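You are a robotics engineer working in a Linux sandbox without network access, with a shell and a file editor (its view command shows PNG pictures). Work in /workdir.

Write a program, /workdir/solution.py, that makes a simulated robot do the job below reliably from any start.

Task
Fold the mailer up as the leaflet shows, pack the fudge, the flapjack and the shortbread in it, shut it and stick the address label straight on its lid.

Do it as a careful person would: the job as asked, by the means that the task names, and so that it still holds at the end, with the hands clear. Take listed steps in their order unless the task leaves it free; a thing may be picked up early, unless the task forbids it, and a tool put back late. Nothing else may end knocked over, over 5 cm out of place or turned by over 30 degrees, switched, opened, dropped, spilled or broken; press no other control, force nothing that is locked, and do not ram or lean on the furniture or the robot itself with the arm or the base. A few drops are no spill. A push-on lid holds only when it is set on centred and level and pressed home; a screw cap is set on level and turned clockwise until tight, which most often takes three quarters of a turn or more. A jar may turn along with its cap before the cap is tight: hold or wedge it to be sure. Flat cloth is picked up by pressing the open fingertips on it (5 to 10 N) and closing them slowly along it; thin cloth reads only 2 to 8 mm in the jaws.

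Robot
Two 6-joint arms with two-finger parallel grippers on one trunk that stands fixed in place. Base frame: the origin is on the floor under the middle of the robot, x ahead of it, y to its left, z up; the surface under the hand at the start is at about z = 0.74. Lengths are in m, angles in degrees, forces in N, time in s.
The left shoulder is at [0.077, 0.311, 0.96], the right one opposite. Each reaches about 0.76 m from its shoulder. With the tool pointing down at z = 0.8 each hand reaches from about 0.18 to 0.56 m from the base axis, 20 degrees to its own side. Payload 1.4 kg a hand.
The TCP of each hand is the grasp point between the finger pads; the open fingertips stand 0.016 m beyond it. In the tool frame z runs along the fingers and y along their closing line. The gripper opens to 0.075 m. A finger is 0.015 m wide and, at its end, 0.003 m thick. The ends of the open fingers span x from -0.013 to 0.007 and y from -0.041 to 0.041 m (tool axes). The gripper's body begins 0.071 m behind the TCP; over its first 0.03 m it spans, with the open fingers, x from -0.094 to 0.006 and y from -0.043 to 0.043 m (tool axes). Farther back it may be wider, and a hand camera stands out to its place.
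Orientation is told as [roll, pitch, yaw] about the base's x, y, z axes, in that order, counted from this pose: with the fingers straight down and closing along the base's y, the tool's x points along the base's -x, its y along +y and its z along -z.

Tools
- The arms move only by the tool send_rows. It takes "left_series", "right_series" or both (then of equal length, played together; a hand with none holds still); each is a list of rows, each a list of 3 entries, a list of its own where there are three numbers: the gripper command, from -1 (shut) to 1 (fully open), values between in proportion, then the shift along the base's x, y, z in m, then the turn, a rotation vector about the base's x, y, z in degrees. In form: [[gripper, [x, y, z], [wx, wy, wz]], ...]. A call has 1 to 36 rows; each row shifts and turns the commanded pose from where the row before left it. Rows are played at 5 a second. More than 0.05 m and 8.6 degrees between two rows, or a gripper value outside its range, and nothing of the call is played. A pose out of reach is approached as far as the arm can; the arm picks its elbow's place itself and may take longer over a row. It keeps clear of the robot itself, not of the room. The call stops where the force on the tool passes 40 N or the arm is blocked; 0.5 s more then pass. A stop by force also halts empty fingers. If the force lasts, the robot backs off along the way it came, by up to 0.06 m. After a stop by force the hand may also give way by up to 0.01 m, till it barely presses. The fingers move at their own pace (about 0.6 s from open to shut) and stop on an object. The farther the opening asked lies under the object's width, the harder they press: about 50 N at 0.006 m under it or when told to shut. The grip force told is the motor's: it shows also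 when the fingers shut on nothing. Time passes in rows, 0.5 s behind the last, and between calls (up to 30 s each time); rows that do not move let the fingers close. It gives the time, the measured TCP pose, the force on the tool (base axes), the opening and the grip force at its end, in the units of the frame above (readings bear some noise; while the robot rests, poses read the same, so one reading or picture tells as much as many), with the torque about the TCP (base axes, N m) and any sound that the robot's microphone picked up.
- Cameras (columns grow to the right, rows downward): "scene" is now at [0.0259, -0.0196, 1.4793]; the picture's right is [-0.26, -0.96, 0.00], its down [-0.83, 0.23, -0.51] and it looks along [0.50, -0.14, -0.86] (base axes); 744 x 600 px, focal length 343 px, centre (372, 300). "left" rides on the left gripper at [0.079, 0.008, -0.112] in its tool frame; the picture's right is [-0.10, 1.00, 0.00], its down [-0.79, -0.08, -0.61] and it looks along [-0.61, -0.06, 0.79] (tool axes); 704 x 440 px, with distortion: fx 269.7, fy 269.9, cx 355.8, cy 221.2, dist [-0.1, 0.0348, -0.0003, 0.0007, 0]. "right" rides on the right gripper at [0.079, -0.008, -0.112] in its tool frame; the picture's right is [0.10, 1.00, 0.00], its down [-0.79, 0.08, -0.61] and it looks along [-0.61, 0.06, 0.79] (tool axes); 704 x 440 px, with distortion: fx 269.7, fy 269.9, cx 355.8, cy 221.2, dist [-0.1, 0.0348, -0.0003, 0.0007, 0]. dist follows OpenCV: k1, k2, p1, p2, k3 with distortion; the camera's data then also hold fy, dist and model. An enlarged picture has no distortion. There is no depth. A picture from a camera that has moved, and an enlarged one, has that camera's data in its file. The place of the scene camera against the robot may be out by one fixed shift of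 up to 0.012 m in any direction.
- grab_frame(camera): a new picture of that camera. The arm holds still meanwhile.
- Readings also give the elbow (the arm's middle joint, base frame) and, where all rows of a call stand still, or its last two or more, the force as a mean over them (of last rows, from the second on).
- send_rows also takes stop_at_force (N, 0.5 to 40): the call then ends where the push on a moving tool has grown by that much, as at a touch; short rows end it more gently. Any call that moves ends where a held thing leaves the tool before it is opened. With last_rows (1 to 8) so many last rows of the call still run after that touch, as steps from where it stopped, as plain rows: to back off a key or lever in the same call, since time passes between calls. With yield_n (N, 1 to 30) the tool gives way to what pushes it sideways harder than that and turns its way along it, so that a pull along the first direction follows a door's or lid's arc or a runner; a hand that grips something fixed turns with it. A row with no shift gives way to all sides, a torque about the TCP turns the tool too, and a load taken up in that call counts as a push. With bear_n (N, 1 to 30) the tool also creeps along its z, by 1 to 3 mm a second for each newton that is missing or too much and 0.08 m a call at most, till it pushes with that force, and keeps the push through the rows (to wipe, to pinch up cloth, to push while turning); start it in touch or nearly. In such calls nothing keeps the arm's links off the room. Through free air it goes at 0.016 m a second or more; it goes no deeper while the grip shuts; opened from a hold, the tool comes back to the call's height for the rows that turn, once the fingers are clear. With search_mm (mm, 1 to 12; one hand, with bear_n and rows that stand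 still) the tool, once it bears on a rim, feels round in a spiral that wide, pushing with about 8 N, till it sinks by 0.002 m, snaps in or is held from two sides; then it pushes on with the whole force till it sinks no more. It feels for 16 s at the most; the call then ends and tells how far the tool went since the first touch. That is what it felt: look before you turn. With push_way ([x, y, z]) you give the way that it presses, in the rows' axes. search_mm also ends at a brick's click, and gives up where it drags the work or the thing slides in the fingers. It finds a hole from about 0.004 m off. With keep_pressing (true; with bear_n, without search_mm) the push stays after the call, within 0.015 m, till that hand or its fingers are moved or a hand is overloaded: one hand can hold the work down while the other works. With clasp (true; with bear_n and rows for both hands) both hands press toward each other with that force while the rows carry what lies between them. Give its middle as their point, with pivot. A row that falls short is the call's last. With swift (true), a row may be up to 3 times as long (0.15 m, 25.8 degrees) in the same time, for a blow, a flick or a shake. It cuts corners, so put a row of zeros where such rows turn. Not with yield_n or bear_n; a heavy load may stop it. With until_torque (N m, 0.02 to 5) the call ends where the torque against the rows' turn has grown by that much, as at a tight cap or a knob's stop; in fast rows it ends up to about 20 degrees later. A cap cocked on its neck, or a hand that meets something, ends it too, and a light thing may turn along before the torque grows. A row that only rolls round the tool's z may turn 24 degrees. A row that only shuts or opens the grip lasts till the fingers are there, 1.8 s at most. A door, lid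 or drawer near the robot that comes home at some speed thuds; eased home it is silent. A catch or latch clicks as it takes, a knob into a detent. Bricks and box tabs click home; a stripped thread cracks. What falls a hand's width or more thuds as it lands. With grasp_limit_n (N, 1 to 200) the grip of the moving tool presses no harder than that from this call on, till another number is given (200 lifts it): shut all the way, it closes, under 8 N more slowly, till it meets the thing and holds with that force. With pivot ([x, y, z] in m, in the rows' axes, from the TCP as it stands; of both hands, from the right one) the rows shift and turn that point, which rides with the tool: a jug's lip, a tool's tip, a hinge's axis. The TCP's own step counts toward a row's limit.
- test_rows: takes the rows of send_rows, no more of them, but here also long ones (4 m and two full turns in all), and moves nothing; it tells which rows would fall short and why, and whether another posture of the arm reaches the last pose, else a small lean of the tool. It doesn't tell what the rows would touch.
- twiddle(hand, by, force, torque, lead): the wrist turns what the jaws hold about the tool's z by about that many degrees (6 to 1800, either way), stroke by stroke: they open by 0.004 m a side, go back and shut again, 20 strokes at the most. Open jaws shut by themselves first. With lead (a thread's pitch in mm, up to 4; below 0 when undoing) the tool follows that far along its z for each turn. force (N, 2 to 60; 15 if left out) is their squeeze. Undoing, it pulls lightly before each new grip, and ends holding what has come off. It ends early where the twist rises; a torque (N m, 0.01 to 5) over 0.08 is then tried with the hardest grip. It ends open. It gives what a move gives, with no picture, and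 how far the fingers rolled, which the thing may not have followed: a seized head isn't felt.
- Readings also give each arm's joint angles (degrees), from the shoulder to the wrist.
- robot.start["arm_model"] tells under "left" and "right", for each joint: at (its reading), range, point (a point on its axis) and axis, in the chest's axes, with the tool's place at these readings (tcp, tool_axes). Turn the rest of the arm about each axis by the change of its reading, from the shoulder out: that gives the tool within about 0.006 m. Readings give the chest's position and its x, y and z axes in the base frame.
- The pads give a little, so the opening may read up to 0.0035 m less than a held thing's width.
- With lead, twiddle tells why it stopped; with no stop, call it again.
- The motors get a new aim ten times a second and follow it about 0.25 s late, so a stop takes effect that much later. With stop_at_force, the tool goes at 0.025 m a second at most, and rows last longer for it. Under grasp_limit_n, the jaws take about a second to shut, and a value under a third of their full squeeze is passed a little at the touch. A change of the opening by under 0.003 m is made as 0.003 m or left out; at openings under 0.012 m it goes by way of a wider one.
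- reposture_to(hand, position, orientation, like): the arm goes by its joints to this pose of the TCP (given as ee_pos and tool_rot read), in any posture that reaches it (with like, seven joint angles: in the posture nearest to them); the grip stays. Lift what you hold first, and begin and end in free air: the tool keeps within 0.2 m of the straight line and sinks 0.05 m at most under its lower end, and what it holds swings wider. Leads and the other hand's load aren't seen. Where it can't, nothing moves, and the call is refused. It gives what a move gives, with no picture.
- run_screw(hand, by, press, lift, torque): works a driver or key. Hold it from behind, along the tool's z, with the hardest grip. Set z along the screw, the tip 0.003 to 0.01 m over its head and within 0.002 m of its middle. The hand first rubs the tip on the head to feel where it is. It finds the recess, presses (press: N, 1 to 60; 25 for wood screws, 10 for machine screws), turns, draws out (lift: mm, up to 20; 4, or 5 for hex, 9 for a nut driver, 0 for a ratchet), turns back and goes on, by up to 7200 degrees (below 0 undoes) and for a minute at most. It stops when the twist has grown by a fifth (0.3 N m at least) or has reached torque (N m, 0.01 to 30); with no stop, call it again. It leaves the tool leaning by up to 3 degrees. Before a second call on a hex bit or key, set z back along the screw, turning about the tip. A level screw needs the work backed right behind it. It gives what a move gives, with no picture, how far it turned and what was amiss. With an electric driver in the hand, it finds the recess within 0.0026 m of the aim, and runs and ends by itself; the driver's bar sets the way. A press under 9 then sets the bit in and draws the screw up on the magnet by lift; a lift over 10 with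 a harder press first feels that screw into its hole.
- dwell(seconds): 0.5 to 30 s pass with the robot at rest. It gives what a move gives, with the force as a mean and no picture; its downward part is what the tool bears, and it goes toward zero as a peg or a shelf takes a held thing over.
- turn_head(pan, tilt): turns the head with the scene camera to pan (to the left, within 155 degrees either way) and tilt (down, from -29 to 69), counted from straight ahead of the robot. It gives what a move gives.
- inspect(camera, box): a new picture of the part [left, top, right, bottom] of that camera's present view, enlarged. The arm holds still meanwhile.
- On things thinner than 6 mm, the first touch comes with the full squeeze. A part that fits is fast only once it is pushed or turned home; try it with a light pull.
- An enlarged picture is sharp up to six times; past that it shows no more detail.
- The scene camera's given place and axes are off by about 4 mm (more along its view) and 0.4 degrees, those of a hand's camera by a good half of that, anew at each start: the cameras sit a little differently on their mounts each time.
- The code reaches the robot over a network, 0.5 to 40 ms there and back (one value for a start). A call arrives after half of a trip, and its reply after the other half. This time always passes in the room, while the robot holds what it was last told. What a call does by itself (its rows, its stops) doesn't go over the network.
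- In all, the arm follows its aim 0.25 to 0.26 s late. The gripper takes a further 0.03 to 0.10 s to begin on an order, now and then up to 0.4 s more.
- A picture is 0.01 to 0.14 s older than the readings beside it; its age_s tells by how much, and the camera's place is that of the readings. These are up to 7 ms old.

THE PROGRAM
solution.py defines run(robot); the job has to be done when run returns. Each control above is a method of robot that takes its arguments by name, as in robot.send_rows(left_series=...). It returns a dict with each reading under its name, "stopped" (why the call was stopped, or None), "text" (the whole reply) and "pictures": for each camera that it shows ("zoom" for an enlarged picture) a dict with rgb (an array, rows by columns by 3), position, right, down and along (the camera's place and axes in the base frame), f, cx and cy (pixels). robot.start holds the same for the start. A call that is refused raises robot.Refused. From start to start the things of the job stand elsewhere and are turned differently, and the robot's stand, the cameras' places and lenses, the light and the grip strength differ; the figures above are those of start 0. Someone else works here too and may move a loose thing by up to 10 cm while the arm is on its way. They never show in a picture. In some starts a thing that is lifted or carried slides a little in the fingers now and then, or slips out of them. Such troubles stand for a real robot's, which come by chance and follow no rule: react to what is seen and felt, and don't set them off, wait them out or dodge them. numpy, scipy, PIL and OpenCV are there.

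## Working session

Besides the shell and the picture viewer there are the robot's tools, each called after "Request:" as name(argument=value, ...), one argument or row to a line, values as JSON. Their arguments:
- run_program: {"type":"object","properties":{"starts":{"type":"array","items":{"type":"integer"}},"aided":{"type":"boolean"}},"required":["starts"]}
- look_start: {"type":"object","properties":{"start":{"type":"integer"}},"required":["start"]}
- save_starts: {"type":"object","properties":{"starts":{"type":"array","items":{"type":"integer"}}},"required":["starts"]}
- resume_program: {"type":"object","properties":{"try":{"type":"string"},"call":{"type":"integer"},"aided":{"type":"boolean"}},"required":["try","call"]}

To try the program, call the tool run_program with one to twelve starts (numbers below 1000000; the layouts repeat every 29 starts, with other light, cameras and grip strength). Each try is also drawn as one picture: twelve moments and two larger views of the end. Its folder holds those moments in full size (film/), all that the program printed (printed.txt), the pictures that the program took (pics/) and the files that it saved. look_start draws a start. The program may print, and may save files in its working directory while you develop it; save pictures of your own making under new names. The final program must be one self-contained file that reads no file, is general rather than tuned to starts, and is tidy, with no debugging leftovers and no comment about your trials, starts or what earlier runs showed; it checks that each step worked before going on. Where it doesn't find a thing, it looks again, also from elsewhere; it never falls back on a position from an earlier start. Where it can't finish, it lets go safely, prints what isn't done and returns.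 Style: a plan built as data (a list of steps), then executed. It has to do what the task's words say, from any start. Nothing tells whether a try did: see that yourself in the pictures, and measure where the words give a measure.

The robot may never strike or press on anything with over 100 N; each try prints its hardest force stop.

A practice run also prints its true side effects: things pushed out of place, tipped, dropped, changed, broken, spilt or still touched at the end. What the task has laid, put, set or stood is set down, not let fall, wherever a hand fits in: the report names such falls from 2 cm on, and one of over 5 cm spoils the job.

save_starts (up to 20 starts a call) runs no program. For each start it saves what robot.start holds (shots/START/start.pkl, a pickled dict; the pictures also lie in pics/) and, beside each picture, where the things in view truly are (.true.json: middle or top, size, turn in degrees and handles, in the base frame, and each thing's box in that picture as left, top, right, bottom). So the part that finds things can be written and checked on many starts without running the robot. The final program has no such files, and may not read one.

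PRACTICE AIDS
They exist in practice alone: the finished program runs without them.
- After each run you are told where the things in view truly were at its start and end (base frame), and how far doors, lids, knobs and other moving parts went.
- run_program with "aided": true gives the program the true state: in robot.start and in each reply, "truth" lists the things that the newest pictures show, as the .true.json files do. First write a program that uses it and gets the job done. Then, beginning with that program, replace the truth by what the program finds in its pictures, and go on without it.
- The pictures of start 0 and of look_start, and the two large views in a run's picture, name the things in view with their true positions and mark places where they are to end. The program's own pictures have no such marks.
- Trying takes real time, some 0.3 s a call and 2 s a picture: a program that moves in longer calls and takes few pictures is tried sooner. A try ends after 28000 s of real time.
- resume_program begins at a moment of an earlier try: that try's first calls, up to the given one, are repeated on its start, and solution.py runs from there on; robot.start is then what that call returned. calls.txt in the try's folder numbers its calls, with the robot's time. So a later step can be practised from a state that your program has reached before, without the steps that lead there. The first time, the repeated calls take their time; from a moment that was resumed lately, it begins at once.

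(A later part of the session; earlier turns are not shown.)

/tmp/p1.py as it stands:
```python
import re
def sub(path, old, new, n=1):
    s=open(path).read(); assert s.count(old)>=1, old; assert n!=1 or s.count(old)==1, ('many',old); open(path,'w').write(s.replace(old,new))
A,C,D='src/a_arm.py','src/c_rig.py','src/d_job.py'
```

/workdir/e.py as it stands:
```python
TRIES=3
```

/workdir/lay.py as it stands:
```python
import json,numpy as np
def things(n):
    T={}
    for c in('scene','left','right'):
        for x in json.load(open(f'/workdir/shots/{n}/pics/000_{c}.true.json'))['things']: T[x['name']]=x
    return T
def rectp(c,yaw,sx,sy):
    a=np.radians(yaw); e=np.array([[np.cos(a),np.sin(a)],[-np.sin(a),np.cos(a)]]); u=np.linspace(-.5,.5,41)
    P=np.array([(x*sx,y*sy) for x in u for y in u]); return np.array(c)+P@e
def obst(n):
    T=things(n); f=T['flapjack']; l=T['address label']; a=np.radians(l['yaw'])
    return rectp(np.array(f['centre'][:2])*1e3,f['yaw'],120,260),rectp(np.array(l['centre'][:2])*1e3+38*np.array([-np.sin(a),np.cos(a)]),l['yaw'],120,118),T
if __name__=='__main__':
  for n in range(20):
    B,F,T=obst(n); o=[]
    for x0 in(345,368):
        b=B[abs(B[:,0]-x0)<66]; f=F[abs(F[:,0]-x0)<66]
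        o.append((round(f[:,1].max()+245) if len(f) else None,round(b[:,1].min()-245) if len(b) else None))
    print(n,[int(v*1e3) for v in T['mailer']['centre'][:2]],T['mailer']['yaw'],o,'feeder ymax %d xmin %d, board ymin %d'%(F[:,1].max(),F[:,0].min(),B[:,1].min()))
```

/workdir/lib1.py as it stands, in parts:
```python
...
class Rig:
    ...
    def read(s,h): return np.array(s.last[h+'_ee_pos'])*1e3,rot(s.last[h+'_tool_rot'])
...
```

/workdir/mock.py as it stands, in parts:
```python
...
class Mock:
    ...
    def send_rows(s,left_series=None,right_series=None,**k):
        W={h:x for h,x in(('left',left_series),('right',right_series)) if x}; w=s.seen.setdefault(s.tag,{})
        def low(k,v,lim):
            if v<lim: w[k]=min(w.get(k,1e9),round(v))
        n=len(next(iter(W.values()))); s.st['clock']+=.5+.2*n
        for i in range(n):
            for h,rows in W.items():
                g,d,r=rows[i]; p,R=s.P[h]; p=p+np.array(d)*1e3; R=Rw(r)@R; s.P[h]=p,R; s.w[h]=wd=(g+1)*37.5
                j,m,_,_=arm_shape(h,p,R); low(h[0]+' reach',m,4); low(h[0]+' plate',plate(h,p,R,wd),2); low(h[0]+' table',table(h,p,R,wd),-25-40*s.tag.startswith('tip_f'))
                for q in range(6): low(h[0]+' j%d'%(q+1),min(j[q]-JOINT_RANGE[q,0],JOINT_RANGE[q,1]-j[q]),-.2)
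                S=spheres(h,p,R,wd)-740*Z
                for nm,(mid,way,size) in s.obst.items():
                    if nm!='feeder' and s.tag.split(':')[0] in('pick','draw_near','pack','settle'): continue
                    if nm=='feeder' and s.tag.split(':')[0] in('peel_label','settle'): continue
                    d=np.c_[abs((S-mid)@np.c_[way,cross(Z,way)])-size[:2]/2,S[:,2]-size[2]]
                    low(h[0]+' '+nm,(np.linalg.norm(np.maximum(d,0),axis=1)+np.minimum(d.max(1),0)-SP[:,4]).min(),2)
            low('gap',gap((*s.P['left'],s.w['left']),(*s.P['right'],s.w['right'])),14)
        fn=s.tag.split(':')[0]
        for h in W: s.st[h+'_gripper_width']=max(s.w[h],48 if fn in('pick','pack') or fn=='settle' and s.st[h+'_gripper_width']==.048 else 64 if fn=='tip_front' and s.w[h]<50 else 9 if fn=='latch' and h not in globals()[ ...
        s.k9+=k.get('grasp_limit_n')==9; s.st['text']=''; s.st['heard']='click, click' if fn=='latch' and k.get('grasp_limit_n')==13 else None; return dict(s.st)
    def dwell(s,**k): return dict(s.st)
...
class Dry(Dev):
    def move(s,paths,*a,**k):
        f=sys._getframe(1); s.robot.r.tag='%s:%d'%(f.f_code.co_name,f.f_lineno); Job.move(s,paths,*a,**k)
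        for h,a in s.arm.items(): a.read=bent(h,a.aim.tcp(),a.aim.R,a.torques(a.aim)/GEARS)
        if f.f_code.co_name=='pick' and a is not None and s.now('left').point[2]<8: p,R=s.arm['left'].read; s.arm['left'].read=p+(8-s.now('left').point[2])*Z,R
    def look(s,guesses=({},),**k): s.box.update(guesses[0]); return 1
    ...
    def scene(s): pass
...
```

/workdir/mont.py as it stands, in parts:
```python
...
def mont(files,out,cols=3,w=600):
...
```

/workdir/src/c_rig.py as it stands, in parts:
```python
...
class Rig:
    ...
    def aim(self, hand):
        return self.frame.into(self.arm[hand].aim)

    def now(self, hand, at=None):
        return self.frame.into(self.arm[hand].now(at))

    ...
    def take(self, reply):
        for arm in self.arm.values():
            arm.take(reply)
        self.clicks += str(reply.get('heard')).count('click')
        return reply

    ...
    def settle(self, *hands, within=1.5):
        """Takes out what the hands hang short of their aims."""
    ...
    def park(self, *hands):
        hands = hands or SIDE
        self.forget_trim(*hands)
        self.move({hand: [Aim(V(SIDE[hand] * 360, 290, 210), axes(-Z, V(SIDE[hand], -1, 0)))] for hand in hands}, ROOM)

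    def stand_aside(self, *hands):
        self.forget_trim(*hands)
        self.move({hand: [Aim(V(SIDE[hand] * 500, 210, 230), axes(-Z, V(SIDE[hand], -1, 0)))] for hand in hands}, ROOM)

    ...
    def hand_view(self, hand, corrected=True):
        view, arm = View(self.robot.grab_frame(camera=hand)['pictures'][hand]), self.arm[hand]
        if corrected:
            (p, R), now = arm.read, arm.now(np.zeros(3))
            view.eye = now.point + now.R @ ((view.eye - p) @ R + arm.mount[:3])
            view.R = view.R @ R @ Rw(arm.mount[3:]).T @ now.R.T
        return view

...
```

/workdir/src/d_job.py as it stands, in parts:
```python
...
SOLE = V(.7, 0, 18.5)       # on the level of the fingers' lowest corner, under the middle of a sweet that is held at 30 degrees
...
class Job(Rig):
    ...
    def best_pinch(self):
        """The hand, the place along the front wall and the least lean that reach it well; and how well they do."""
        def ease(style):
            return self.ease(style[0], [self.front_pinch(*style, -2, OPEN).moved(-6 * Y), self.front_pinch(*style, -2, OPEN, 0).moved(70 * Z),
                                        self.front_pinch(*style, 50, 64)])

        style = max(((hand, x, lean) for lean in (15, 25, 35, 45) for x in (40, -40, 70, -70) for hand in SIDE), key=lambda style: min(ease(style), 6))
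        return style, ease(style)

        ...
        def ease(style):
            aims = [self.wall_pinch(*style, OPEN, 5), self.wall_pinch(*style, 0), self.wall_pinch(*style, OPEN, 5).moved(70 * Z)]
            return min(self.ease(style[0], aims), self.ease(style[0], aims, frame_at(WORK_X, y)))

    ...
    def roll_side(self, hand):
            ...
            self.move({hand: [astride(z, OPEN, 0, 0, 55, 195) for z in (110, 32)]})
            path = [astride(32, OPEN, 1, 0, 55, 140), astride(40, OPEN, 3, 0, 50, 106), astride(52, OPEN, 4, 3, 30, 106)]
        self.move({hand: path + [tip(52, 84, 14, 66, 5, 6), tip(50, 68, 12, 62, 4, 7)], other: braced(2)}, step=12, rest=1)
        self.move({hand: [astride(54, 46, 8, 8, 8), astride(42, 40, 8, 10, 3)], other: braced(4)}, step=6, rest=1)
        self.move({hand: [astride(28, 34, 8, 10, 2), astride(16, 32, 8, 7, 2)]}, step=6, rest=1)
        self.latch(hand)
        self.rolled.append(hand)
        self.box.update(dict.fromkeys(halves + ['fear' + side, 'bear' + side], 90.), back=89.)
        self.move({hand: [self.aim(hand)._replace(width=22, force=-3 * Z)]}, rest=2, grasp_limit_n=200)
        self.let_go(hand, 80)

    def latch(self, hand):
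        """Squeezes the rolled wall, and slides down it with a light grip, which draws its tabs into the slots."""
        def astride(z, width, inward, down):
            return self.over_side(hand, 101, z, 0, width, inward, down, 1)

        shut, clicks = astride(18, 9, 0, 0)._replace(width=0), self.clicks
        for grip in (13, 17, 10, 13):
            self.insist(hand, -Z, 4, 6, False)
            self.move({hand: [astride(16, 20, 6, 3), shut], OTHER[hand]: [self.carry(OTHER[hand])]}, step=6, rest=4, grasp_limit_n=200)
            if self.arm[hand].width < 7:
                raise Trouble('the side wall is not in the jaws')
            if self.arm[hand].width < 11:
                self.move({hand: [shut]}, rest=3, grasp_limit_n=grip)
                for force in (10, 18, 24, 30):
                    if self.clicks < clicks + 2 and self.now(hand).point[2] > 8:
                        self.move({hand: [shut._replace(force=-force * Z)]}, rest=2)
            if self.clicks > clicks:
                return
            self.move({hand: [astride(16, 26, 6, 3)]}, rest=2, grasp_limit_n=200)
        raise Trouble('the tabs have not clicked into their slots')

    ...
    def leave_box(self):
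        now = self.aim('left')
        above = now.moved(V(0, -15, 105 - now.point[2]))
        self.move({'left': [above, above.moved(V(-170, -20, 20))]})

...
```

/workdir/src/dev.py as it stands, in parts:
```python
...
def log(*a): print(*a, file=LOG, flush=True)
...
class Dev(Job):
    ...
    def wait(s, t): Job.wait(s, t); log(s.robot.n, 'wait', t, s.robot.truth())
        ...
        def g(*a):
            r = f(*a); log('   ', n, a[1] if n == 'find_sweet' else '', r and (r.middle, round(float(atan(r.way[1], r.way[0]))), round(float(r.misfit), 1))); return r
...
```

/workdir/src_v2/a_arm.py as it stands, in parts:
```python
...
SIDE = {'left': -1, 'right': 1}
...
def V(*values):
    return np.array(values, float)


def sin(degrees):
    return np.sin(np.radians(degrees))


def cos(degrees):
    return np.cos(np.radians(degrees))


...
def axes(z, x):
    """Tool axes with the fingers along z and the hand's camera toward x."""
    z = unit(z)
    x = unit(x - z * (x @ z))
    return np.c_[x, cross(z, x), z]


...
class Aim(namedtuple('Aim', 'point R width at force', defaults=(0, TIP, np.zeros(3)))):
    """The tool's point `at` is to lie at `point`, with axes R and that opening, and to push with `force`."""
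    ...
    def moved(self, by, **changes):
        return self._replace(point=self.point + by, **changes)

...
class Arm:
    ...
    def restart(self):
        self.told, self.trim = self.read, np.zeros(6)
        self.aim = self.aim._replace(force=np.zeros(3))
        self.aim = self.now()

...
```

```bash
cd /workdir && cat > /tmp/e5.py <<'EOF'
exec(open('/tmp/p1.py').read())
sub(D,"for lean in (15, 25, 35, 45) for x in (40, -40, 70, -70) for hand in SIDE), key=lambda style: min(ease(style), 6))","for lean in (15, 25) for x in (40, -40, 70, -70) for hand in SIDE), key=lambda style: min(ease(style), 6))")
sub('mock.py',"k.get('grasp_limit_n')==9","k.get('grasp_limit_n')==13",9)
EOF
python3 /tmp/e5.py; echo "LAST=1" > e.py; ./mk; python3 mock.py $(seq 0 19) | cut -c1-200; grep -h -o -E ' q0\.[0-9]+' runs/075_start[013]/log.txt | sort | uniq -c | tr '\n' ' '; grep -B1 -E ' q0\.[0-4]' runs/075_start[03]/log.txt | grep -v '^--' | cut -c1-150 | sed 's/runs.075_start//' | head -40
```

```text
0 46s ('left', 70, 15) 9
1 45s ('right', 40, 15) 8
2 45s ('right', -40, 15) 5
3 46s ('left', -70, 15) 12
4 45s ('left', 40, 15) 21
5 45s ('right', -40, 15) 15
6 46s ('left', -40, 15) 20
7 53s ('left', 70, 25) -1; DRAG; ('right', 40, 15) 8
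8 55s ('left', -70, 15) -13; DRAG; ('right', 70, 15) 6
9 45s ('right', 40, 15) 9
10 55s ('right', -70, 15) -5; DRAG; ('right', -40, 15) 6
11 54s ('left', -70, 25) -14; DRAG; ('right', 70, 15) 6
12 45s ('left', 40, 15) 27
13 46s ('left', 40, 15) 10
14 45s ('right', -40, 15) 16
15 57s ('left', -70, 25) -4; DRAG; ('left', -40, 25) 8
16 46s ('right', -70, 15) 4
17 55s ('right', -40, 15) 2; DRAG; ('right', 40, 15) 7
18 55s ('left', -70, 15) -3; DRAG; ('left', 40, 25) 7
19 45s ('left', 70, 25) 12
      1  q0.17       1  q0.20       1  q0.41       2  q0.44       2  q0.45       2  q0.46       4  q0.50       1  q0.51       1  q0.52       1  q0.53       1  q0.56       1  q0.57       1  q0.58       3  q0.60       2  q0.61       4  q0.62       6  q0.63      10  q0.64       2  q0.65       9  q0.66       2  q0.67       2  q0.68      20  q0.69      11  q0.70       1  q0.71       3  q0.72       2  q0.74      15  q0.75       3  q0.77       4  q0.79 0/log.txt-53 64s tip_front:929 l [-2.4 -1.6 -8.4][-0.2  1.  -0.2] F[ 1  0 -2] w75.0/0 M(449 -92 1|-60 t0) LAB(478 -478 815|-63 t0)[0.814
0/log.txt:   fit (447.9 -92.7|-59.0) front=21 q0.46 
0/log.txt-   fit (376.8 -66.2|-89.8) front=87 back=64 lid=-2 q0.62 bearL~1.8 bearR~2.8
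0/log.txt:   fit (376.7 -65.4|-89.8) front=87 back=27 lid=2 q0.46 back~1.8 lid~2.6 bearL~4.8 bearR~4.7
0/log.txt-373   zoom sho(-3 -72 10|-9 t0) LAB(363 -48 810|-102 t2)[0.808, 0.812] topR=87 outerR=90 innerR=92 wingR=89 topL=90 outerL=90 
0/log.txt:   fit (469.5 -22.1|-89.1) front=89 back=90 lid=90 flap=88 fearR=90 bearR=90 wingR=89 outerR=90 topR=90 innerR=90 fearL=90 bea
0/log.txt-378   zoom sho(-3 -72 10|-9 t0) LAB(363 -48 810|-102 t2)[0.808, 0.812] topR=87 outerR=90 innerR=92 wingR=89 topL=90 outerL=90 
0/log.txt:   fit (492.8 -34.2|-98.1) front=89 back=90 lid=90 flap=88 fearR=90 bearR=90 wingR=89 outerR=90 topR=90 innerR=90 fearL=90 bea
3/log.txt-   fit (374.9 -50.8|-89.8) front=87 back=64 lid=-3 q0.63 bearL~1.9 bearR~2.9
3/log.txt:   fit (374.8 -50.3|-89.5) front=88 back=26 lid=2 q0.45 back~1.8 lid~2.6 bearL~4.5 bearR~4.9
```

```bash
cd /workdir && cat > /tmp/e6.py <<'EOF'
exec(open('/tmp/p1.py').read())
sub(D,'''                        self.move({hand: [shut._replace(force=-force * Z)]}, rest=2)
''','''                        self.move({hand: [shut._replace(force=-force * Z)]}, rest=2)
                self.move({hand: [shut.moved((self.now(hand).point - shut.point) * Z, force=-3 * Z)]}, rest=1)
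''')
sub(D,"self.move({hand: [self.aim(hand)._replace(width=22, force=-3 * Z)]}, rest=2, grasp_limit_n=200)","self.move({hand: [self.aim(hand)._replace(width=22)]}, rest=2, grasp_limit_n=200)")
EOF
python3 /tmp/e6.py; cat > e.py <<'EOF'
def main(g):
    g.robot.n=260
    for a in g.arm.values(): a.take(g.robot.start); a.restart()
    hand='left'
    g.leave_box(); g.stand_aside(hand); g.scene(); g.look()
    def at(x,z,w,tilt=30,**k): return Aim(V(x,3,z), axes(V(0, sin(tilt), -cos(tilt)), -Y), w, SOLE,**k)
    g.move({hand:[at(-150,120,60),at(0,110,60)]},rest=1); g.hand_view(hand)
    g.move({hand:[at(0,70,60)]},rest=1); g.hand_view(hand)
    g.move({hand:[at(0,32,58)]},rest=1,grasp_limit_n=200); g.settle(hand)
    g.move({hand:[at(0,19,58),at(0,19,58,force=-6*Z)]},rest=2,step=8)
    g.move({hand:[at(0,19,w,force=-6*Z) for w in (62,66,70,73)]},rest=2)
    g.move({hand:[at(0,19,73),at(0,32,73),at(2,32,55)]},rest=1); g.settle(hand)
    g.move({hand:[at(2,9,55)]},rest=1,step=8)
    g.move({hand:[at(2,9,0)]},rest=3,grasp_limit_n=12)
    g.move({hand:[at(0,45,0)]},rest=2); g.wait(1)
    g.move({hand:[at(0,7,0)]},rest=2,step=10)
    g.move({hand:[at(0,9,53)]},rest=2)
    g.move({hand:[at(0,40,53)]},step=12); g.leave_box(); g.park(); g.look()
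EOF
./mk 075_start3 14
```

```text
resume 075_start3 245
```

Request:
resume_program(
  try="075_start3",
  call=260,
  aided=true,
)

```text
start 3: the program ran to its end; ended at 495 s after 25 calls; force stops 1, the hardest at 40 N; side effects: bake shortbread was dropped, not set down; shortbread was let fall 9 cm into its place; picture: runs/076_start3/film.png
truly, at the start (base frame, m): mailer middle [0.343, -0.025, 0.741], turned -63.0 degrees; fudge middle [0.314, 0.377, 0.756], turned -116.0 degrees; mailer inside top [0.346, -0.023, 0.743], turned -63.0 degrees; flapjack middle [0.394, 0.344, 0.756], turned -113.0 degrees; shortbread middle [0.475, 0.311, 0.756], turned -110.0 degrees; address label middle [0.383, -0.383, 0.815], turned -89.0 degrees; mailer front wall middle [0.257, -0.068, 0.741], turned to 0.0 degrees (shut 90.0, open 0.0); mailer right front ear middle [0.313, -0.177, 0.741], turned to -0.0 degrees (shut 90.0, open 0.0); mailer right outer wall middle [0.402, -0.143, 0.741], turned to 0.0 degrees (shut 90.0, open 0.0); mailer right wall top middle [0.419, -0.177, 0.741], turned to 0.0 degrees (shut 90.0, open 0.0); mailer back wall middle [0.429, 0.019, 0.741], turned to -0.0 degrees (shut 90.0, open 0.0); mailer right back ear middle [0.482, -0.092, 0.741], turned to 0.0 degrees (shut 90.0, open 0.0); mailer right inner wall middle [0.436, -0.211, 0.741], turned to 0.0 degrees (shut 90.0, open 0.0); mailer left front ear middle [0.203, 0.042, 0.741], turned to -0.0 degrees (shut 90.0, open 0.0); mailer left outer wall middle [0.283, 0.094, 0.741], turned to 0.0 degrees (shut 90.0, open 0.0); mailer left inner wall middle [0.249, 0.161, 0.741], turned to 0.0 degrees (shut 90.0, open 0.0)
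truly, at the end (base frame, m): mailer middle [0.381, 0.026, 0.741], turned -89.0 degrees; fudge middle [0.379, -0.038, 0.751], turned 179.0 degrees; mailer inside top [0.385, 0.026, 0.743], turned -89.0 degrees; flapjack middle [0.382, 0.081, 0.751], turned -179.0 degrees; shortbread middle [0.374, 0.01, 0.751], turned 179.0 degrees; address label middle [0.383, -0.383, 0.815], turned -89.0 degrees; label feeder middle [0.421, -0.382, 0.777], turned -89.0 degrees; home bakes board middle [0.394, 0.344, 0.744], turned -113.0 degrees; mailer left lid wing middle [0.442, 0.14, 0.871], turned to 0.8 degrees (shut 90.0, open 0.0); orange t-shirt middle [0.321, 0.561, 0.751], its own corners (two of the hem, then the upper outer ends) [[0.44, 0.585, 0.753], [0.438, 0.52, 0.749], [0.352, 0.491, 0.749], [0.353, 0.634, 0.751]], the middle of its top edge [0.446, 0.564, 0.748], 27% lying open; mailer left wall top middle [0.379, 0.121, 0.81], turned to 91.9 degrees (shut 90.0, open 0.0); mailer left front ear middle [0.345, 0.12, 0.774], turned to 89.6 degrees (shut 90.0, open 0.0); mailer left outer wall middle [0.379, 0.124, 0.776], turned to 89.6 degrees (shut 90.0, open 0.0); mailer left inner wall middle [0.379, 0.117, 0.776], turned to 87.5 degrees (shut 90.0, open 0.0); mailer right lid wing middle [0.447, -0.086, 0.871], turned to 0.5 degrees (shut 90.0, open 0.0); mailer right wall top middle [0.383, -0.069, 0.811], turned to 88.4 degrees (shut 90.0, open 0.0)
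truly, parts that move: mailer front wall turns from 90 (shut) to 0 (open) degrees: 0 at the start, -37.9 to 97.8 on the way, 90.4 at the end; mailer right front ear turns from 90 (shut) to 0 (open) degrees: -0 at the start, -0 to 140.1 on the way, 89.6 at the end; mailer right outer wall turns from 90 (shut) to 0 (open) degrees: 0 at the start, -2 to 90.4 on the way, 89.6 at the end; mailer right wall top turns from 90 (shut) to 0 (open) degrees: 0 at the start, -0.1 to 99.5 on the way, 88.4 at the end; mailer back wall turns from 90 (shut) to 0 (open) degrees: -0 at the start, -0.1 to 150.8 on the way, 89.4 at the end; mailer right back ear turns from 90 (shut) to 0 (open) degrees: 0 at the start, -20.5 to 139.3 on the way, 89.5 at the end; mailer right inner wall turns from 90 (shut) to 0 (open) degrees: 0 at the start, -0.1 to 106.4 on the way, 91.2 at the end; mailer left front ear turns from 90 (shut) to 0 (open) degrees: -0 at the start, -0 to 136.4 on the way, 89.6 at the end
```

```bash
cd /workdir && sed -E 's/(fear|bear|outer|top|inner|wing)[LR]=-?[0-9]+ ?//g; s/(front|back|lid|flap)=[0-9]+ ?//g; s/LAB\([^)]*\)\[[^]]*\] ?//; s/stops so far[^N]*N //; s/\[ +/[/g; s/  +/ /g; s/ t0\)/)/g' runs/076_start3/log.txt | grep -v -E 'settle|fit' | cut -c1-170; ls runs/076_start3/pics; cat mont.py | head
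```

```text
261 461s leave_box:1301 l [-0.4 0.3 1.2][0.3 0.2 0.6] F[3 4 1] w42.0/0 M(380 29 0|-89) fud(52 -3 10|-3) fla(-54 2 10|0) sho(3 -8 10|-3) back~89
262 463s stand_aside:699 l [-1.6 -0.8 -0.6][0.2 0.2 0.4] F[5 -3 -5] w0.0/9 M(380 29 0|-89) fud(52 -3 10|-3) fla(-54 2 10|0) sho(3 -8 10|-3) 
264 zoom M(380 29 0|-89) fud(52 -3 10|-3) fla(-54 2 10|0) sho(3 -8 10|-3) 
265 467s main:1653 l [-2.1 -0.5 1.5][0. -0.4 -0.2] F[-2 -2 -1] w60.0/0 M(380 29 0|-89) fud(52 -3 10|-3) fla(-54 2 10|0) sho(3 -8 10|-3) 
267 468s main:1654 l [-1.3 0.1 3.1][-0.1 -0.2 0.1] F[0 -1 0] w60.0/0 M(380 29 0|-89) fud(52 -3 10|-3) fla(-54 2 10|0) sho(3 -8 10|-3) 
269 470s main:1655 l [-0.9 0.3 3.5][0. -0.3 0.2] F[1 1 1] w57.0/0 M(380 29 0|-89) fud(52 -3 10|-3) fla(-54 2 10|0) sho(3 -8 10|-3) 
271 472s main:1656 l [-0.8 0.5 0.3][-0. -0.1 0.3] F[-1 -2 11] w57.0/0 M(380 29 0|-89) fud(52 -3 10|-3) fla(-54 2 10|0) sho(3 -8 10|-3) 
272 474s main:1657 l [-0.2 0.7 0.6][0.1 -0.2 0.3] F[0 0 8] w73.5/0 M(380 27 0|-89) fud(57 -2 10|-3) fla(-55 2 10|0) sho(3 -8 10|-3) 
273 475s main:1658 l [-2.4 -1.6 -6.2][-0.3 0.8 0.1] F[6 6 -3] w55.2/0 M(380 27 0|-89) fud(58 -2 10|-3) fla(-55 2 10|0) sho(3 -8 10|-3) 
276 478s main:1659 l [4.2 3. 10.5][0.7 -0.8 -0.1] F[-1 -1 4] w55.2/0 M(380 27 0|-89) fud(58 -2 10|-3) fla(-55 2 10|0) sho(3 -8 10|-3) 
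277 483s main:1660 l [3.6 5.2 10.9][1.3 -0.4 0. ] F[-1 -2 3] w0.0/17 M(381 26 0|-89) fud(63 -3 10|-3) fla(-55 2 10|0) sho(15 -8 10|-3) 
278 484s main:1661 l [0.2 1. 0.5][0.5 0.3 0.1] F[0 -1 -2] w0.0/17 M(381 26 0|-89) fud(63 -3 10|-3) fla(-55 2 10|0) sho(15 -8 10|-3) 
279 wait 1 M(381 26 0|-89) fud(63 -3 10|-3) fla(-55 2 10|0) sho(15 -8 10|-3) 
280 488s main:1662 l [2.7 3.4 12.6][1. -0.1 0.2] F[-2 -1 6] w0.0/17 M(381 26 0|-89) fud(63 -3 10|-3) fla(-55 2 10|0) sho(15 -8 10|-3) 
281 489s main:1663 l [4.6 4.6 10.4][1.2 -0.7 -0. ] F[0 -2 4] w53.1/0 M(381 26 0|-89) fud(64 -3 10|-2) fla(-55 2 10|0) sho(16 -7 10|-2) 
282 490s main:1664 l [0.3 1.3 0.5][0.5 0.1 -0. ] F[1 1 -2] w53.4/0 M(381 26 0|-89) fud(64 -3 10|-2) fla(-55 2 10|0) sho(16 -7 10|-2) 
283 492s leave_box:1301 l [2.5 2.5 3.9][0.5 -0.2 0. ] F[3 6 0] w53.4/0 M(381 26 0|-89) fud(64 -3 10|-2) fla(-55 2 10|0) sho(16 -7 10|-2) back~89
284 495s park:695 l [0.8 0.6 -0.6][0.4 0.2 -0. ] F[-1 -1 -5] w14.4/0 r [0.3 -0.7 -0.5][0.2 -0.3 -0. ] F[-1 -2 -1] w0.0/43 M(381 26 0|-89) fud(64 -3 10|-2) fla(-55 2 10|0)
285 zoom M(381 26 0|-89) fud(64 -3 10|-2) fla(-55 2 10|0) sho(16 -7 10|-2) 
305_scene.json
305_scene.png
306_zoom.json
306_zoom.png
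308_left.json
308_left.png
310_left.json
310_left.png
328_zoom.json
328_zoom.png
import sys
from PIL import Image, ImageDraw
def mont(files,out,cols=3,w=600):
    ims=[Image.open(f).convert('RGB') for f in files]
    h=max(int(i.height*w/i.width) for i in ims)
    rows=(len(ims)+cols-1)//cols
    W=Image.new('RGB',(cols*w,rows*h))
    for k,i in enumerate(ims):
        i=i.resize((w,int(i.height*w/i.width)),Image.LANCZOS); ImageDraw.Draw(i).text((3,3),files[k].split('/')[-1][:-4],fill=(255,255,0))
        W.paste(i,((k%cols)*w,(k//cols)*h))
```

```bash
cd /workdir && python3 -c "
from mont import mont
mont(['runs/076_start3/pics/'+f for f in ('306_zoom.png','308_left.png','310_left.png')],'pics/m.png',3,500)"
```

```text
(no output)
```

View /workdir/pics/m.png

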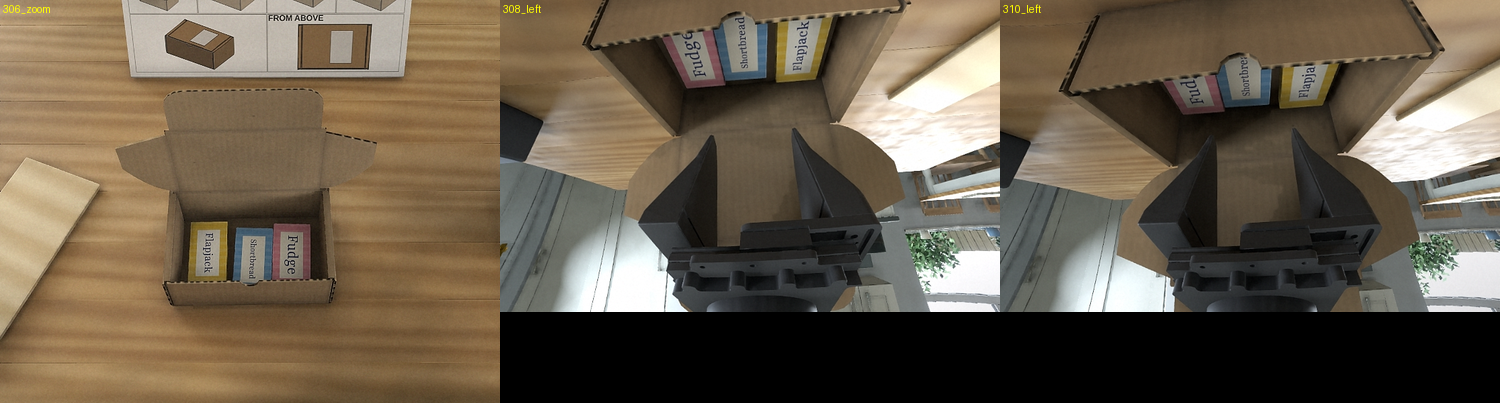

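```bash
cd /workdir && cat > e.py <<'EOF'
def main(g):
    g.robot.n=260
    for a in g.arm.values(): a.take(g.robot.start); a.restart()
    hand='left'
    def at(x,z,w,tilt=30,**k): return Aim(V(x,3,z), axes(V(0, sin(tilt), -cos(tilt)), -Y), w, SOLE,**k)
    g.move({hand:[at(0,32,58)]},rest=1,grasp_limit_n=200)
    g.move({hand:[at(0,19,58),at(0,19,58,force=-6*Z)]},rest=2,step=8)
    g.move({hand:[at(0,19,w,force=-6*Z) for w in (62,66,70,73)]},rest=2)
    g.move({hand:[at(0,19,73),at(0,32,73),at(0,32,53)]},rest=1)
    for x in (1,-2,4,-5,7):
        g.move({hand:[at(x,30,53),at(x,8,53)]},rest=1,step=8)
        if g.now(hand).point[2]<15: break
        g.move({hand:[at(x,30,53)]})
    g.move({hand:[at(x,9,0)]},rest=3,grasp_limit_n=12)
    g.move({hand:[at(x,45,0)]},rest=2); g.wait(1)
    g.move({hand:[at(0,7,0)]},rest=2,step=10)
    g.move({hand:[at(0,9,53)]},rest=2)
    g.move({hand:[at(0,40,53)]},step=12); g.leave_box(); g.park()
EOF
./mk 075_start3 14; cat > lp <<'EOF'
#!/bin/bash
d=$(ls -d /workdir/runs/$1* | tail -1)
sed -E 's/(fear|bear|outer|top|inner|wing)[LR]=-?[0-9]+ ?//g; s/(front|back|lid|flap)[=~]-?[0-9]+ ?//g; s/LAB\([^)]*\)\[[^]]*\] ?//; s/stops so far[^N]*N //; s/\[ +/[/g; s/  +/ /g; s/ t0\)/)/g; s/\]\[[^]]*\] F/] F/' $d/log.txt | grep -v -E 'settle|fit|zoom' | grep -E "${2:-.}" | cut -c1-${W:-170}
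EOF
chmod +x lp
```

```text
resume 075_start3 245
```

Request:
resume_program(
  try="075_start3",
  call=260,
  aided=true,
)

```text
start 3: the program ran to its end; ended at 488 s after 21 calls; force stops 0; side effects: bake shortbread was dropped, not set down; shortbread was let fall 8 cm into its place; picture: runs/077_start3/film.png
truly, at the start (base frame, m): mailer middle [0.343, -0.025, 0.741], turned -63.0 degrees; fudge middle [0.314, 0.377, 0.756], turned -116.0 degrees; mailer inside top [0.346, -0.023, 0.743], turned -63.0 degrees; flapjack middle [0.394, 0.344, 0.756], turned -113.0 degrees; shortbread middle [0.475, 0.311, 0.756], turned -110.0 degrees; address label middle [0.383, -0.383, 0.815], turned -89.0 degrees; mailer front wall middle [0.257, -0.068, 0.741], turned to 0.0 degrees (shut 90.0, open 0.0); mailer right front ear middle [0.313, -0.177, 0.741], turned to -0.0 degrees (shut 90.0, open 0.0); mailer right outer wall middle [0.402, -0.143, 0.741], turned to 0.0 degrees (shut 90.0, open 0.0); mailer right wall top middle [0.419, -0.177, 0.741], turned to 0.0 degrees (shut 90.0, open 0.0); mailer back wall middle [0.429, 0.019, 0.741], turned to -0.0 degrees (shut 90.0, open 0.0); mailer right back ear middle [0.482, -0.092, 0.741], turned to 0.0 degrees (shut 90.0, open 0.0); mailer right inner wall middle [0.436, -0.211, 0.741], turned to 0.0 degrees (shut 90.0, open 0.0); mailer left front ear middle [0.203, 0.042, 0.741], turned to -0.0 degrees (shut 90.0, open 0.0); mailer left outer wall middle [0.283, 0.094, 0.741], turned to 0.0 degrees (shut 90.0, open 0.0); mailer left inner wall middle [0.249, 0.161, 0.741], turned to 0.0 degrees (shut 90.0, open 0.0)
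truly, at the end (base frame, m): mailer middle [0.38, 0.029, 0.741], turned -89.0 degrees; fudge middle [0.378, -0.031, 0.751], turned 178.0 degrees; mailer inside top [0.384, 0.029, 0.743], turned -89.0 degrees; flapjack middle [0.381, 0.086, 0.751], turned 180.0 degrees; shortbread middle [0.372, 0.029, 0.751], turned 179.0 degrees; address label middle [0.383, -0.383, 0.815], turned -89.0 degrees; label feeder middle [0.421, -0.382, 0.777], turned -89.0 degrees; home bakes board middle [0.394, 0.344, 0.744], turned -113.0 degrees; mailer left lid wing middle [0.442, 0.143, 0.871], turned to 0.8 degrees (shut 90.0, open 0.0); orange t-shirt middle [0.321, 0.561, 0.751], its own corners (two of the hem, then the upper outer ends) [[0.44, 0.585, 0.753], [0.438, 0.52, 0.749], [0.352, 0.491, 0.749], [0.353, 0.634, 0.751]], the middle of its top edge [0.446, 0.564, 0.748], 27% lying open; mailer left wall top middle [0.378, 0.124, 0.81], turned to 91.9 degrees (shut 90.0, open 0.0); mailer left outer wall middle [0.378, 0.127, 0.776], turned to 89.6 degrees (shut 90.0, open 0.0); mailer left inner wall middle [0.378, 0.12, 0.776], turned to 87.5 degrees (shut 90.0, open 0.0); mailer right lid wing middle [0.446, -0.083, 0.871], turned to 0.5 degrees (shut 90.0, open 0.0); mailer right wall top middle [0.382, -0.067, 0.811], turned to 88.3 degrees (shut 90.0, open 0.0); mailer right outer wall middle [0.382, -0.07, 0.776], turned to 89.6 degrees (shut 90.0, open 0.0)
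truly, parts that move: mailer front wall turns from 90 (shut) to 0 (open) degrees: 0 at the start, 0 to 90.5 on the way, 90.4 at the end; mailer right front ear turns from 90 (shut) to 0 (open) degrees: -0 at the start, -0 to -0 on the way, -0 at the end; mailer right outer wall turns from 90 (shut) to 0 (open) degrees: 0 at the start, 0 to 89.6 on the way, 89.6 at the end; mailer right wall top turns from 90 (shut) to 0 (open) degrees: 0 at the start, 0 to 88.3 on the way, 88.3 at the end; mailer back wall turns from 90 (shut) to 0 (open) degrees: -0 at the start, -0 to 89.4 on the way, 89.4 at the end; mailer right back ear turns from 90 (shut) to 0 (open) degrees: 0 at the start, 0 to 0 on the way, 0 at the end; mailer right inner wall turns from 90 (shut) to 0 (open) degrees: 0 at the start, 0 to 91.1 on the way, 91.1 at the end; mailer left front ear turns from 90 (shut) to 0 (open) degrees: -0 at the start, -0 to -0 on the way, -0 at the end
```

```bash
cd /workdir && ./lp 077
```

```text
261 460s main:1652 l [-0. 0.1 2.6] F[1 1 1] w58.2/0 M(380 29 0|-89) fud(52 -3 10|-3) fla(-54 2 10|0) sho(3 -8 10|-3) 
262 462s main:1653 l [-0.6 -1.2 1. ] F[-1 1 8] w57.9/0 M(380 29 0|-89) fud(52 -3 10|-3) fla(-54 2 10|0) sho(3 -8 10|-3) 
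263 463s main:1654 l [-1.1 -0.9 0.9] F[-1 -2 6] w72.6/0 M(380 29 0|-89) fud(58 -3 10|-3) fla(-55 2 10|0) sho(5 -8 10|-2) 
264 465s main:1655 l [-3.6 -3.5 -5.6] F[-1 0 -2] w52.8/0 M(380 29 0|-89) fud(59 -3 10|-3) fla(-55 2 10|0) sho(5 -8 10|-2) 
265 466s main:1657 l [2.9 4. 11.3] F[0 -1 4] w52.5/0 M(380 29 0|-89) fud(59 -3 10|-3) fla(-55 2 10|0) sho(7 -7 11|-2 t2) 
266 467s main:1659 l [-3.6 -2.9 -6.2] F[3 4 -5] w52.8/0 M(380 29 0|-89) fud(59 -3 10|-3) fla(-55 2 10|0) sho(6 -7 10|-2) 
267 469s main:1657 l [2.1 2.3 11. ] F[-1 -1 7] w52.5/0 M(380 29 0|-89) fud(59 -3 10|-3) fla(-55 2 10|0) sho(6 -7 10|-2) 
268 469s main:1659 l [-2.4 -3.7 -5.6] F[-2 -1 -4] w52.8/0 M(380 29 0|-89) fud(59 -3 10|-3) fla(-55 2 10|0) sho(6 -6 10|-2) 
269 471s main:1657 l [1.3 3. 11.4] F[-2 0 5] w52.5/0 M(380 29 0|-89) fud(59 -3 10|-3) fla(-55 2 10|0) sho(8 -6 12|-2 t4) 
270 472s main:1659 l [-5.5 -2.1 -5.9] F[5 4 -5] w52.8/0 M(380 29 0|-89) fud(59 -3 10|-3) fla(-55 2 10|0) sho(7 -6 10|-2) 
271 473s main:1657 l [0.8 2.3 11.1] F[-4 -6 8] w52.8/0 M(380 29 0|-89) fud(59 -3 10|-3) fla(-55 2 10|0) sho(7 -5 10|-2) 
272 474s main:1659 l [-4.2 -2.1 -5.1] F[1 1 -4] w52.8/0 M(380 29 0|-89) fud(59 -3 10|-3) fla(-55 2 10|0) sho(7 -5 10|-2) 
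273 476s main:1657 l [-0.1 2.6 4.4] F[0 -1 2] w52.8/0 M(380 29 0|-89) fud(60 -3 10|-3) fla(-55 2 10|0) sho(7 -5 10|-2) 
274 477s main:1660 l [-0.1 1.9 2.3] F[-2 -2 2] w47.4/14 M(380 29 0|-89) fud(60 -3 10|-3) fla(-55 2 10|0) sho(5 -5 10|-1) 
275 478s main:1661 l [-4.9 -2.2 -4.8] F[-3 -1 -1] w47.4/14 M(380 29 0|-89) fud(60 -3 10|-3) fla(-55 2 10|0) sho(-0 -9 39|-1 t1) 
276 wait 1 M(380 29 0|-89) fud(60 -3 10|-3) fla(-55 2 10|0) sho(1 -9 39|-1 t1) 
277 482s main:1662 l [0.1 0.4 4.4] F[1 -1 1] w47.4/15 M(380 29 0|-89) fud(60 -3 10|-3) fla(-55 2 10|0) sho(-0 -8 10|-2) 
278 483s main:1663 l [0.3 0.3 1.7] F[2 0 1] w53.4/0 M(380 29 0|-89) fud(60 -3 10|-3) fla(-55 2 10|0) sho(-0 -8 10|-2) 
279 484s main:1664 l [-2. -1.2 -2.9] F[3 2 0] w53.4/0 M(380 29 0|-89) fud(60 -3 10|-3) fla(-57 2 10|-1) sho(-0 -8 10|-2) 
280 486s leave_box:1301 l [0.1 1.6 -0.3] F[3 6 1] w53.4/0 M(380 29 0|-89) fud(60 -3 10|-3) fla(-57 2 10|-1) sho(-0 -8 10|-2) 
281 488s park:695 l [0.2 -1. 0. ] F[2 0 0] w22.5/0 r [0.6 -0.8 -0.6][0. -0.3 -0.1] F[0 -2 0] w0.0/44 M(380 29 0|-89) fud(60 -3 10|-3) fla(-57 2 10|-1) sho(-0 -8 10|-2) 
```

```bash
cd /workdir && python3 - <<'EOF'
s=open('e.py').read()
s=s.replace("for x in (1,-2,4,-5,7):","for x in (6,8,4,10,2,0,-2):")
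s=s.replace("g.move({hand:[at(x,45,0)]},rest=2); g.wait(1)","g.move({hand:[at(x,45,0),at(x,108,0)]},rest=2); g.wait(1); g.move({hand:[at(0,35,0)]},rest=1)")
open('e.py','w').write(s)
EOF
./mk 075_start3 14
```

```text
resume 075_start3 245
```

Request:
resume_program(
  try="075_start3",
  call=260,
)

```text
start 3: the program ran to its end; ended at 490 s after 22 calls; force stops 0; side effects: bake shortbread was dropped, not set down; shortbread was let fall 8 cm into its place; picture: runs/078_start3/film.png
truly, at the start (base frame, m): mailer middle [0.343, -0.025, 0.741], turned -63.0 degrees; fudge middle [0.314, 0.377, 0.756], turned -116.0 degrees; mailer inside top [0.346, -0.023, 0.743], turned -63.0 degrees; flapjack middle [0.394, 0.344, 0.756], turned -113.0 degrees; shortbread middle [0.475, 0.311, 0.756], turned -110.0 degrees; address label middle [0.383, -0.383, 0.815], turned -89.0 degrees; mailer front wall middle [0.257, -0.068, 0.741], turned to 0.0 degrees (shut 90.0, open 0.0); mailer right front ear middle [0.313, -0.177, 0.741], turned to -0.0 degrees (shut 90.0, open 0.0); mailer right outer wall middle [0.402, -0.143, 0.741], turned to 0.0 degrees (shut 90.0, open 0.0); mailer right wall top middle [0.419, -0.177, 0.741], turned to 0.0 degrees (shut 90.0, open 0.0); mailer back wall middle [0.429, 0.019, 0.741], turned to -0.0 degrees (shut 90.0, open 0.0); mailer right back ear middle [0.482, -0.092, 0.741], turned to 0.0 degrees (shut 90.0, open 0.0); mailer right inner wall middle [0.436, -0.211, 0.741], turned to 0.0 degrees (shut 90.0, open 0.0); mailer left front ear middle [0.203, 0.042, 0.741], turned to -0.0 degrees (shut 90.0, open 0.0); mailer left outer wall middle [0.283, 0.094, 0.741], turned to 0.0 degrees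 (shut 90.0, open 0.0); mailer left inner wall middle [0.249, 0.161, 0.741], turned to 0.0 degrees (shut 90.0, open 0.0)
truly, at the end (base frame, m): mailer middle [0.38, 0.027, 0.741], turned -89.0 degrees; fudge middle [0.379, -0.029, 0.751], turned 179.0 degrees; mailer inside top [0.384, 0.027, 0.743], turned -89.0 degrees; flapjack middle [0.381, 0.084, 0.751], turned -177.0 degrees; shortbread middle [0.376, 0.036, 0.751], turned -177.0 degrees; address label middle [0.383, -0.383, 0.815], turned -89.0 degrees; label feeder middle [0.421, -0.382, 0.777], turned -89.0 degrees; home bakes board middle [0.394, 0.344, 0.744], turned -113.0 degrees; mailer left lid wing middle [0.442, 0.141, 0.871], turned to 0.8 degrees (shut 90.0, open 0.0); orange t-shirt middle [0.321, 0.561, 0.751], its own corners (two of the hem, then the upper outer ends) [[0.44, 0.585, 0.753], [0.438, 0.52, 0.749], [0.352, 0.491, 0.749], [0.353, 0.634, 0.751]], the middle of its top edge [0.446, 0.564, 0.748], 27% lying open; mailer left wall top middle [0.379, 0.123, 0.81], turned to 91.9 degrees (shut 90.0, open 0.0); mailer left outer wall middle [0.378, 0.126, 0.776], turned to 89.6 degrees (shut 90.0, open 0.0); mailer left inner wall middle [0.379, 0.119, 0.776], turned to 87.5 degrees (shut 90.0, open 0.0); mailer right lid wing middle [0.446, -0.084, 0.871], turned to 0.5 degrees (shut 90.0, open 0.0); mailer right wall top middle [0.382, -0.068, 0.811], turned to 88.3 degrees (shut 90.0, open 0.0); mailer right outer wall middle [0.382, -0.071, 0.776], turned to 89.6 degrees (shut 90.0, open 0.0)
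truly, parts that move: mailer front wall turns from 90 (shut) to 0 (open) degrees: 0 at the start, 0 to 90.5 on the way, 90.4 at the end; mailer right front ear turns from 90 (shut) to 0 (open) degrees: -0 at the start, -0 to -0 on the way, -0 at the end; mailer right outer wall turns from 90 (shut) to 0 (open) degrees: 0 at the start, 0 to 89.6 on the way, 89.6 at the end; mailer right wall top turns from 90 (shut) to 0 (open) degrees: 0 at the start, 0 to 88.3 on the way, 88.3 at the end; mailer back wall turns from 90 (shut) to 0 (open) degrees: -0 at the start, -0 to 89.4 on the way, 89.4 at the end; mailer right back ear turns from 90 (shut) to 0 (open) degrees: 0 at the start, 0 to 0 on the way, 0 at the end; mailer right inner wall turns from 90 (shut) to 0 (open) degrees: 0 at the start, 0 to 91.1 on the way, 91.1 at the end; mailer left front ear turns from 90 (shut) to 0 (open) degrees: -0 at the start, -0 to -0 on the way, -0 at the end
```

```bash
cd /workdir && ./lp 078 | cut -c1-80 | tail -12
```

```text
272 474s main:1659 l [-5.7 -2.2 -5.2] F[4 3 -5] w52.5/0 
273 475s main:1657 l [0.3 0.6 2.6] F[1 0 1] w52.5/0 
274 477s main:1660 l [0.6 0.7 1.6] F[-1 0 0] w48.0/7 
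275 STOP stopped in row 6 (left hand): the held thing left the tool; the comman
275 480s main:1661 l [-1.6 -1. -3.5] F[-8 -6 -1] w16.5/0 
276 wait 1 
277 483s main:1661 l [1.3 0.7 3.5] F[0 0 0] w0.0/21 
278 484s main:1662 l [0.9 1. 12.3] F[-1 -1 6] w0.0/21 
279 485s main:1663 l [5.1 4.2 11.3] F[0 -2 5] w52.8/0 
280 486s main:1664 l [-1.6 -1.3 -2.9] F[1 -1 -2] w52.8/0 
281 488s leave_box:1301 l [0.1 1.4 0.4] F[5 7 0] w52.8/0 
282 490s park:695 l [-0.2 0.8 -0.1] F[-1 2 1] w19.8/0 r [0.8 -0.3 -0.8][0.1 -0.4
```

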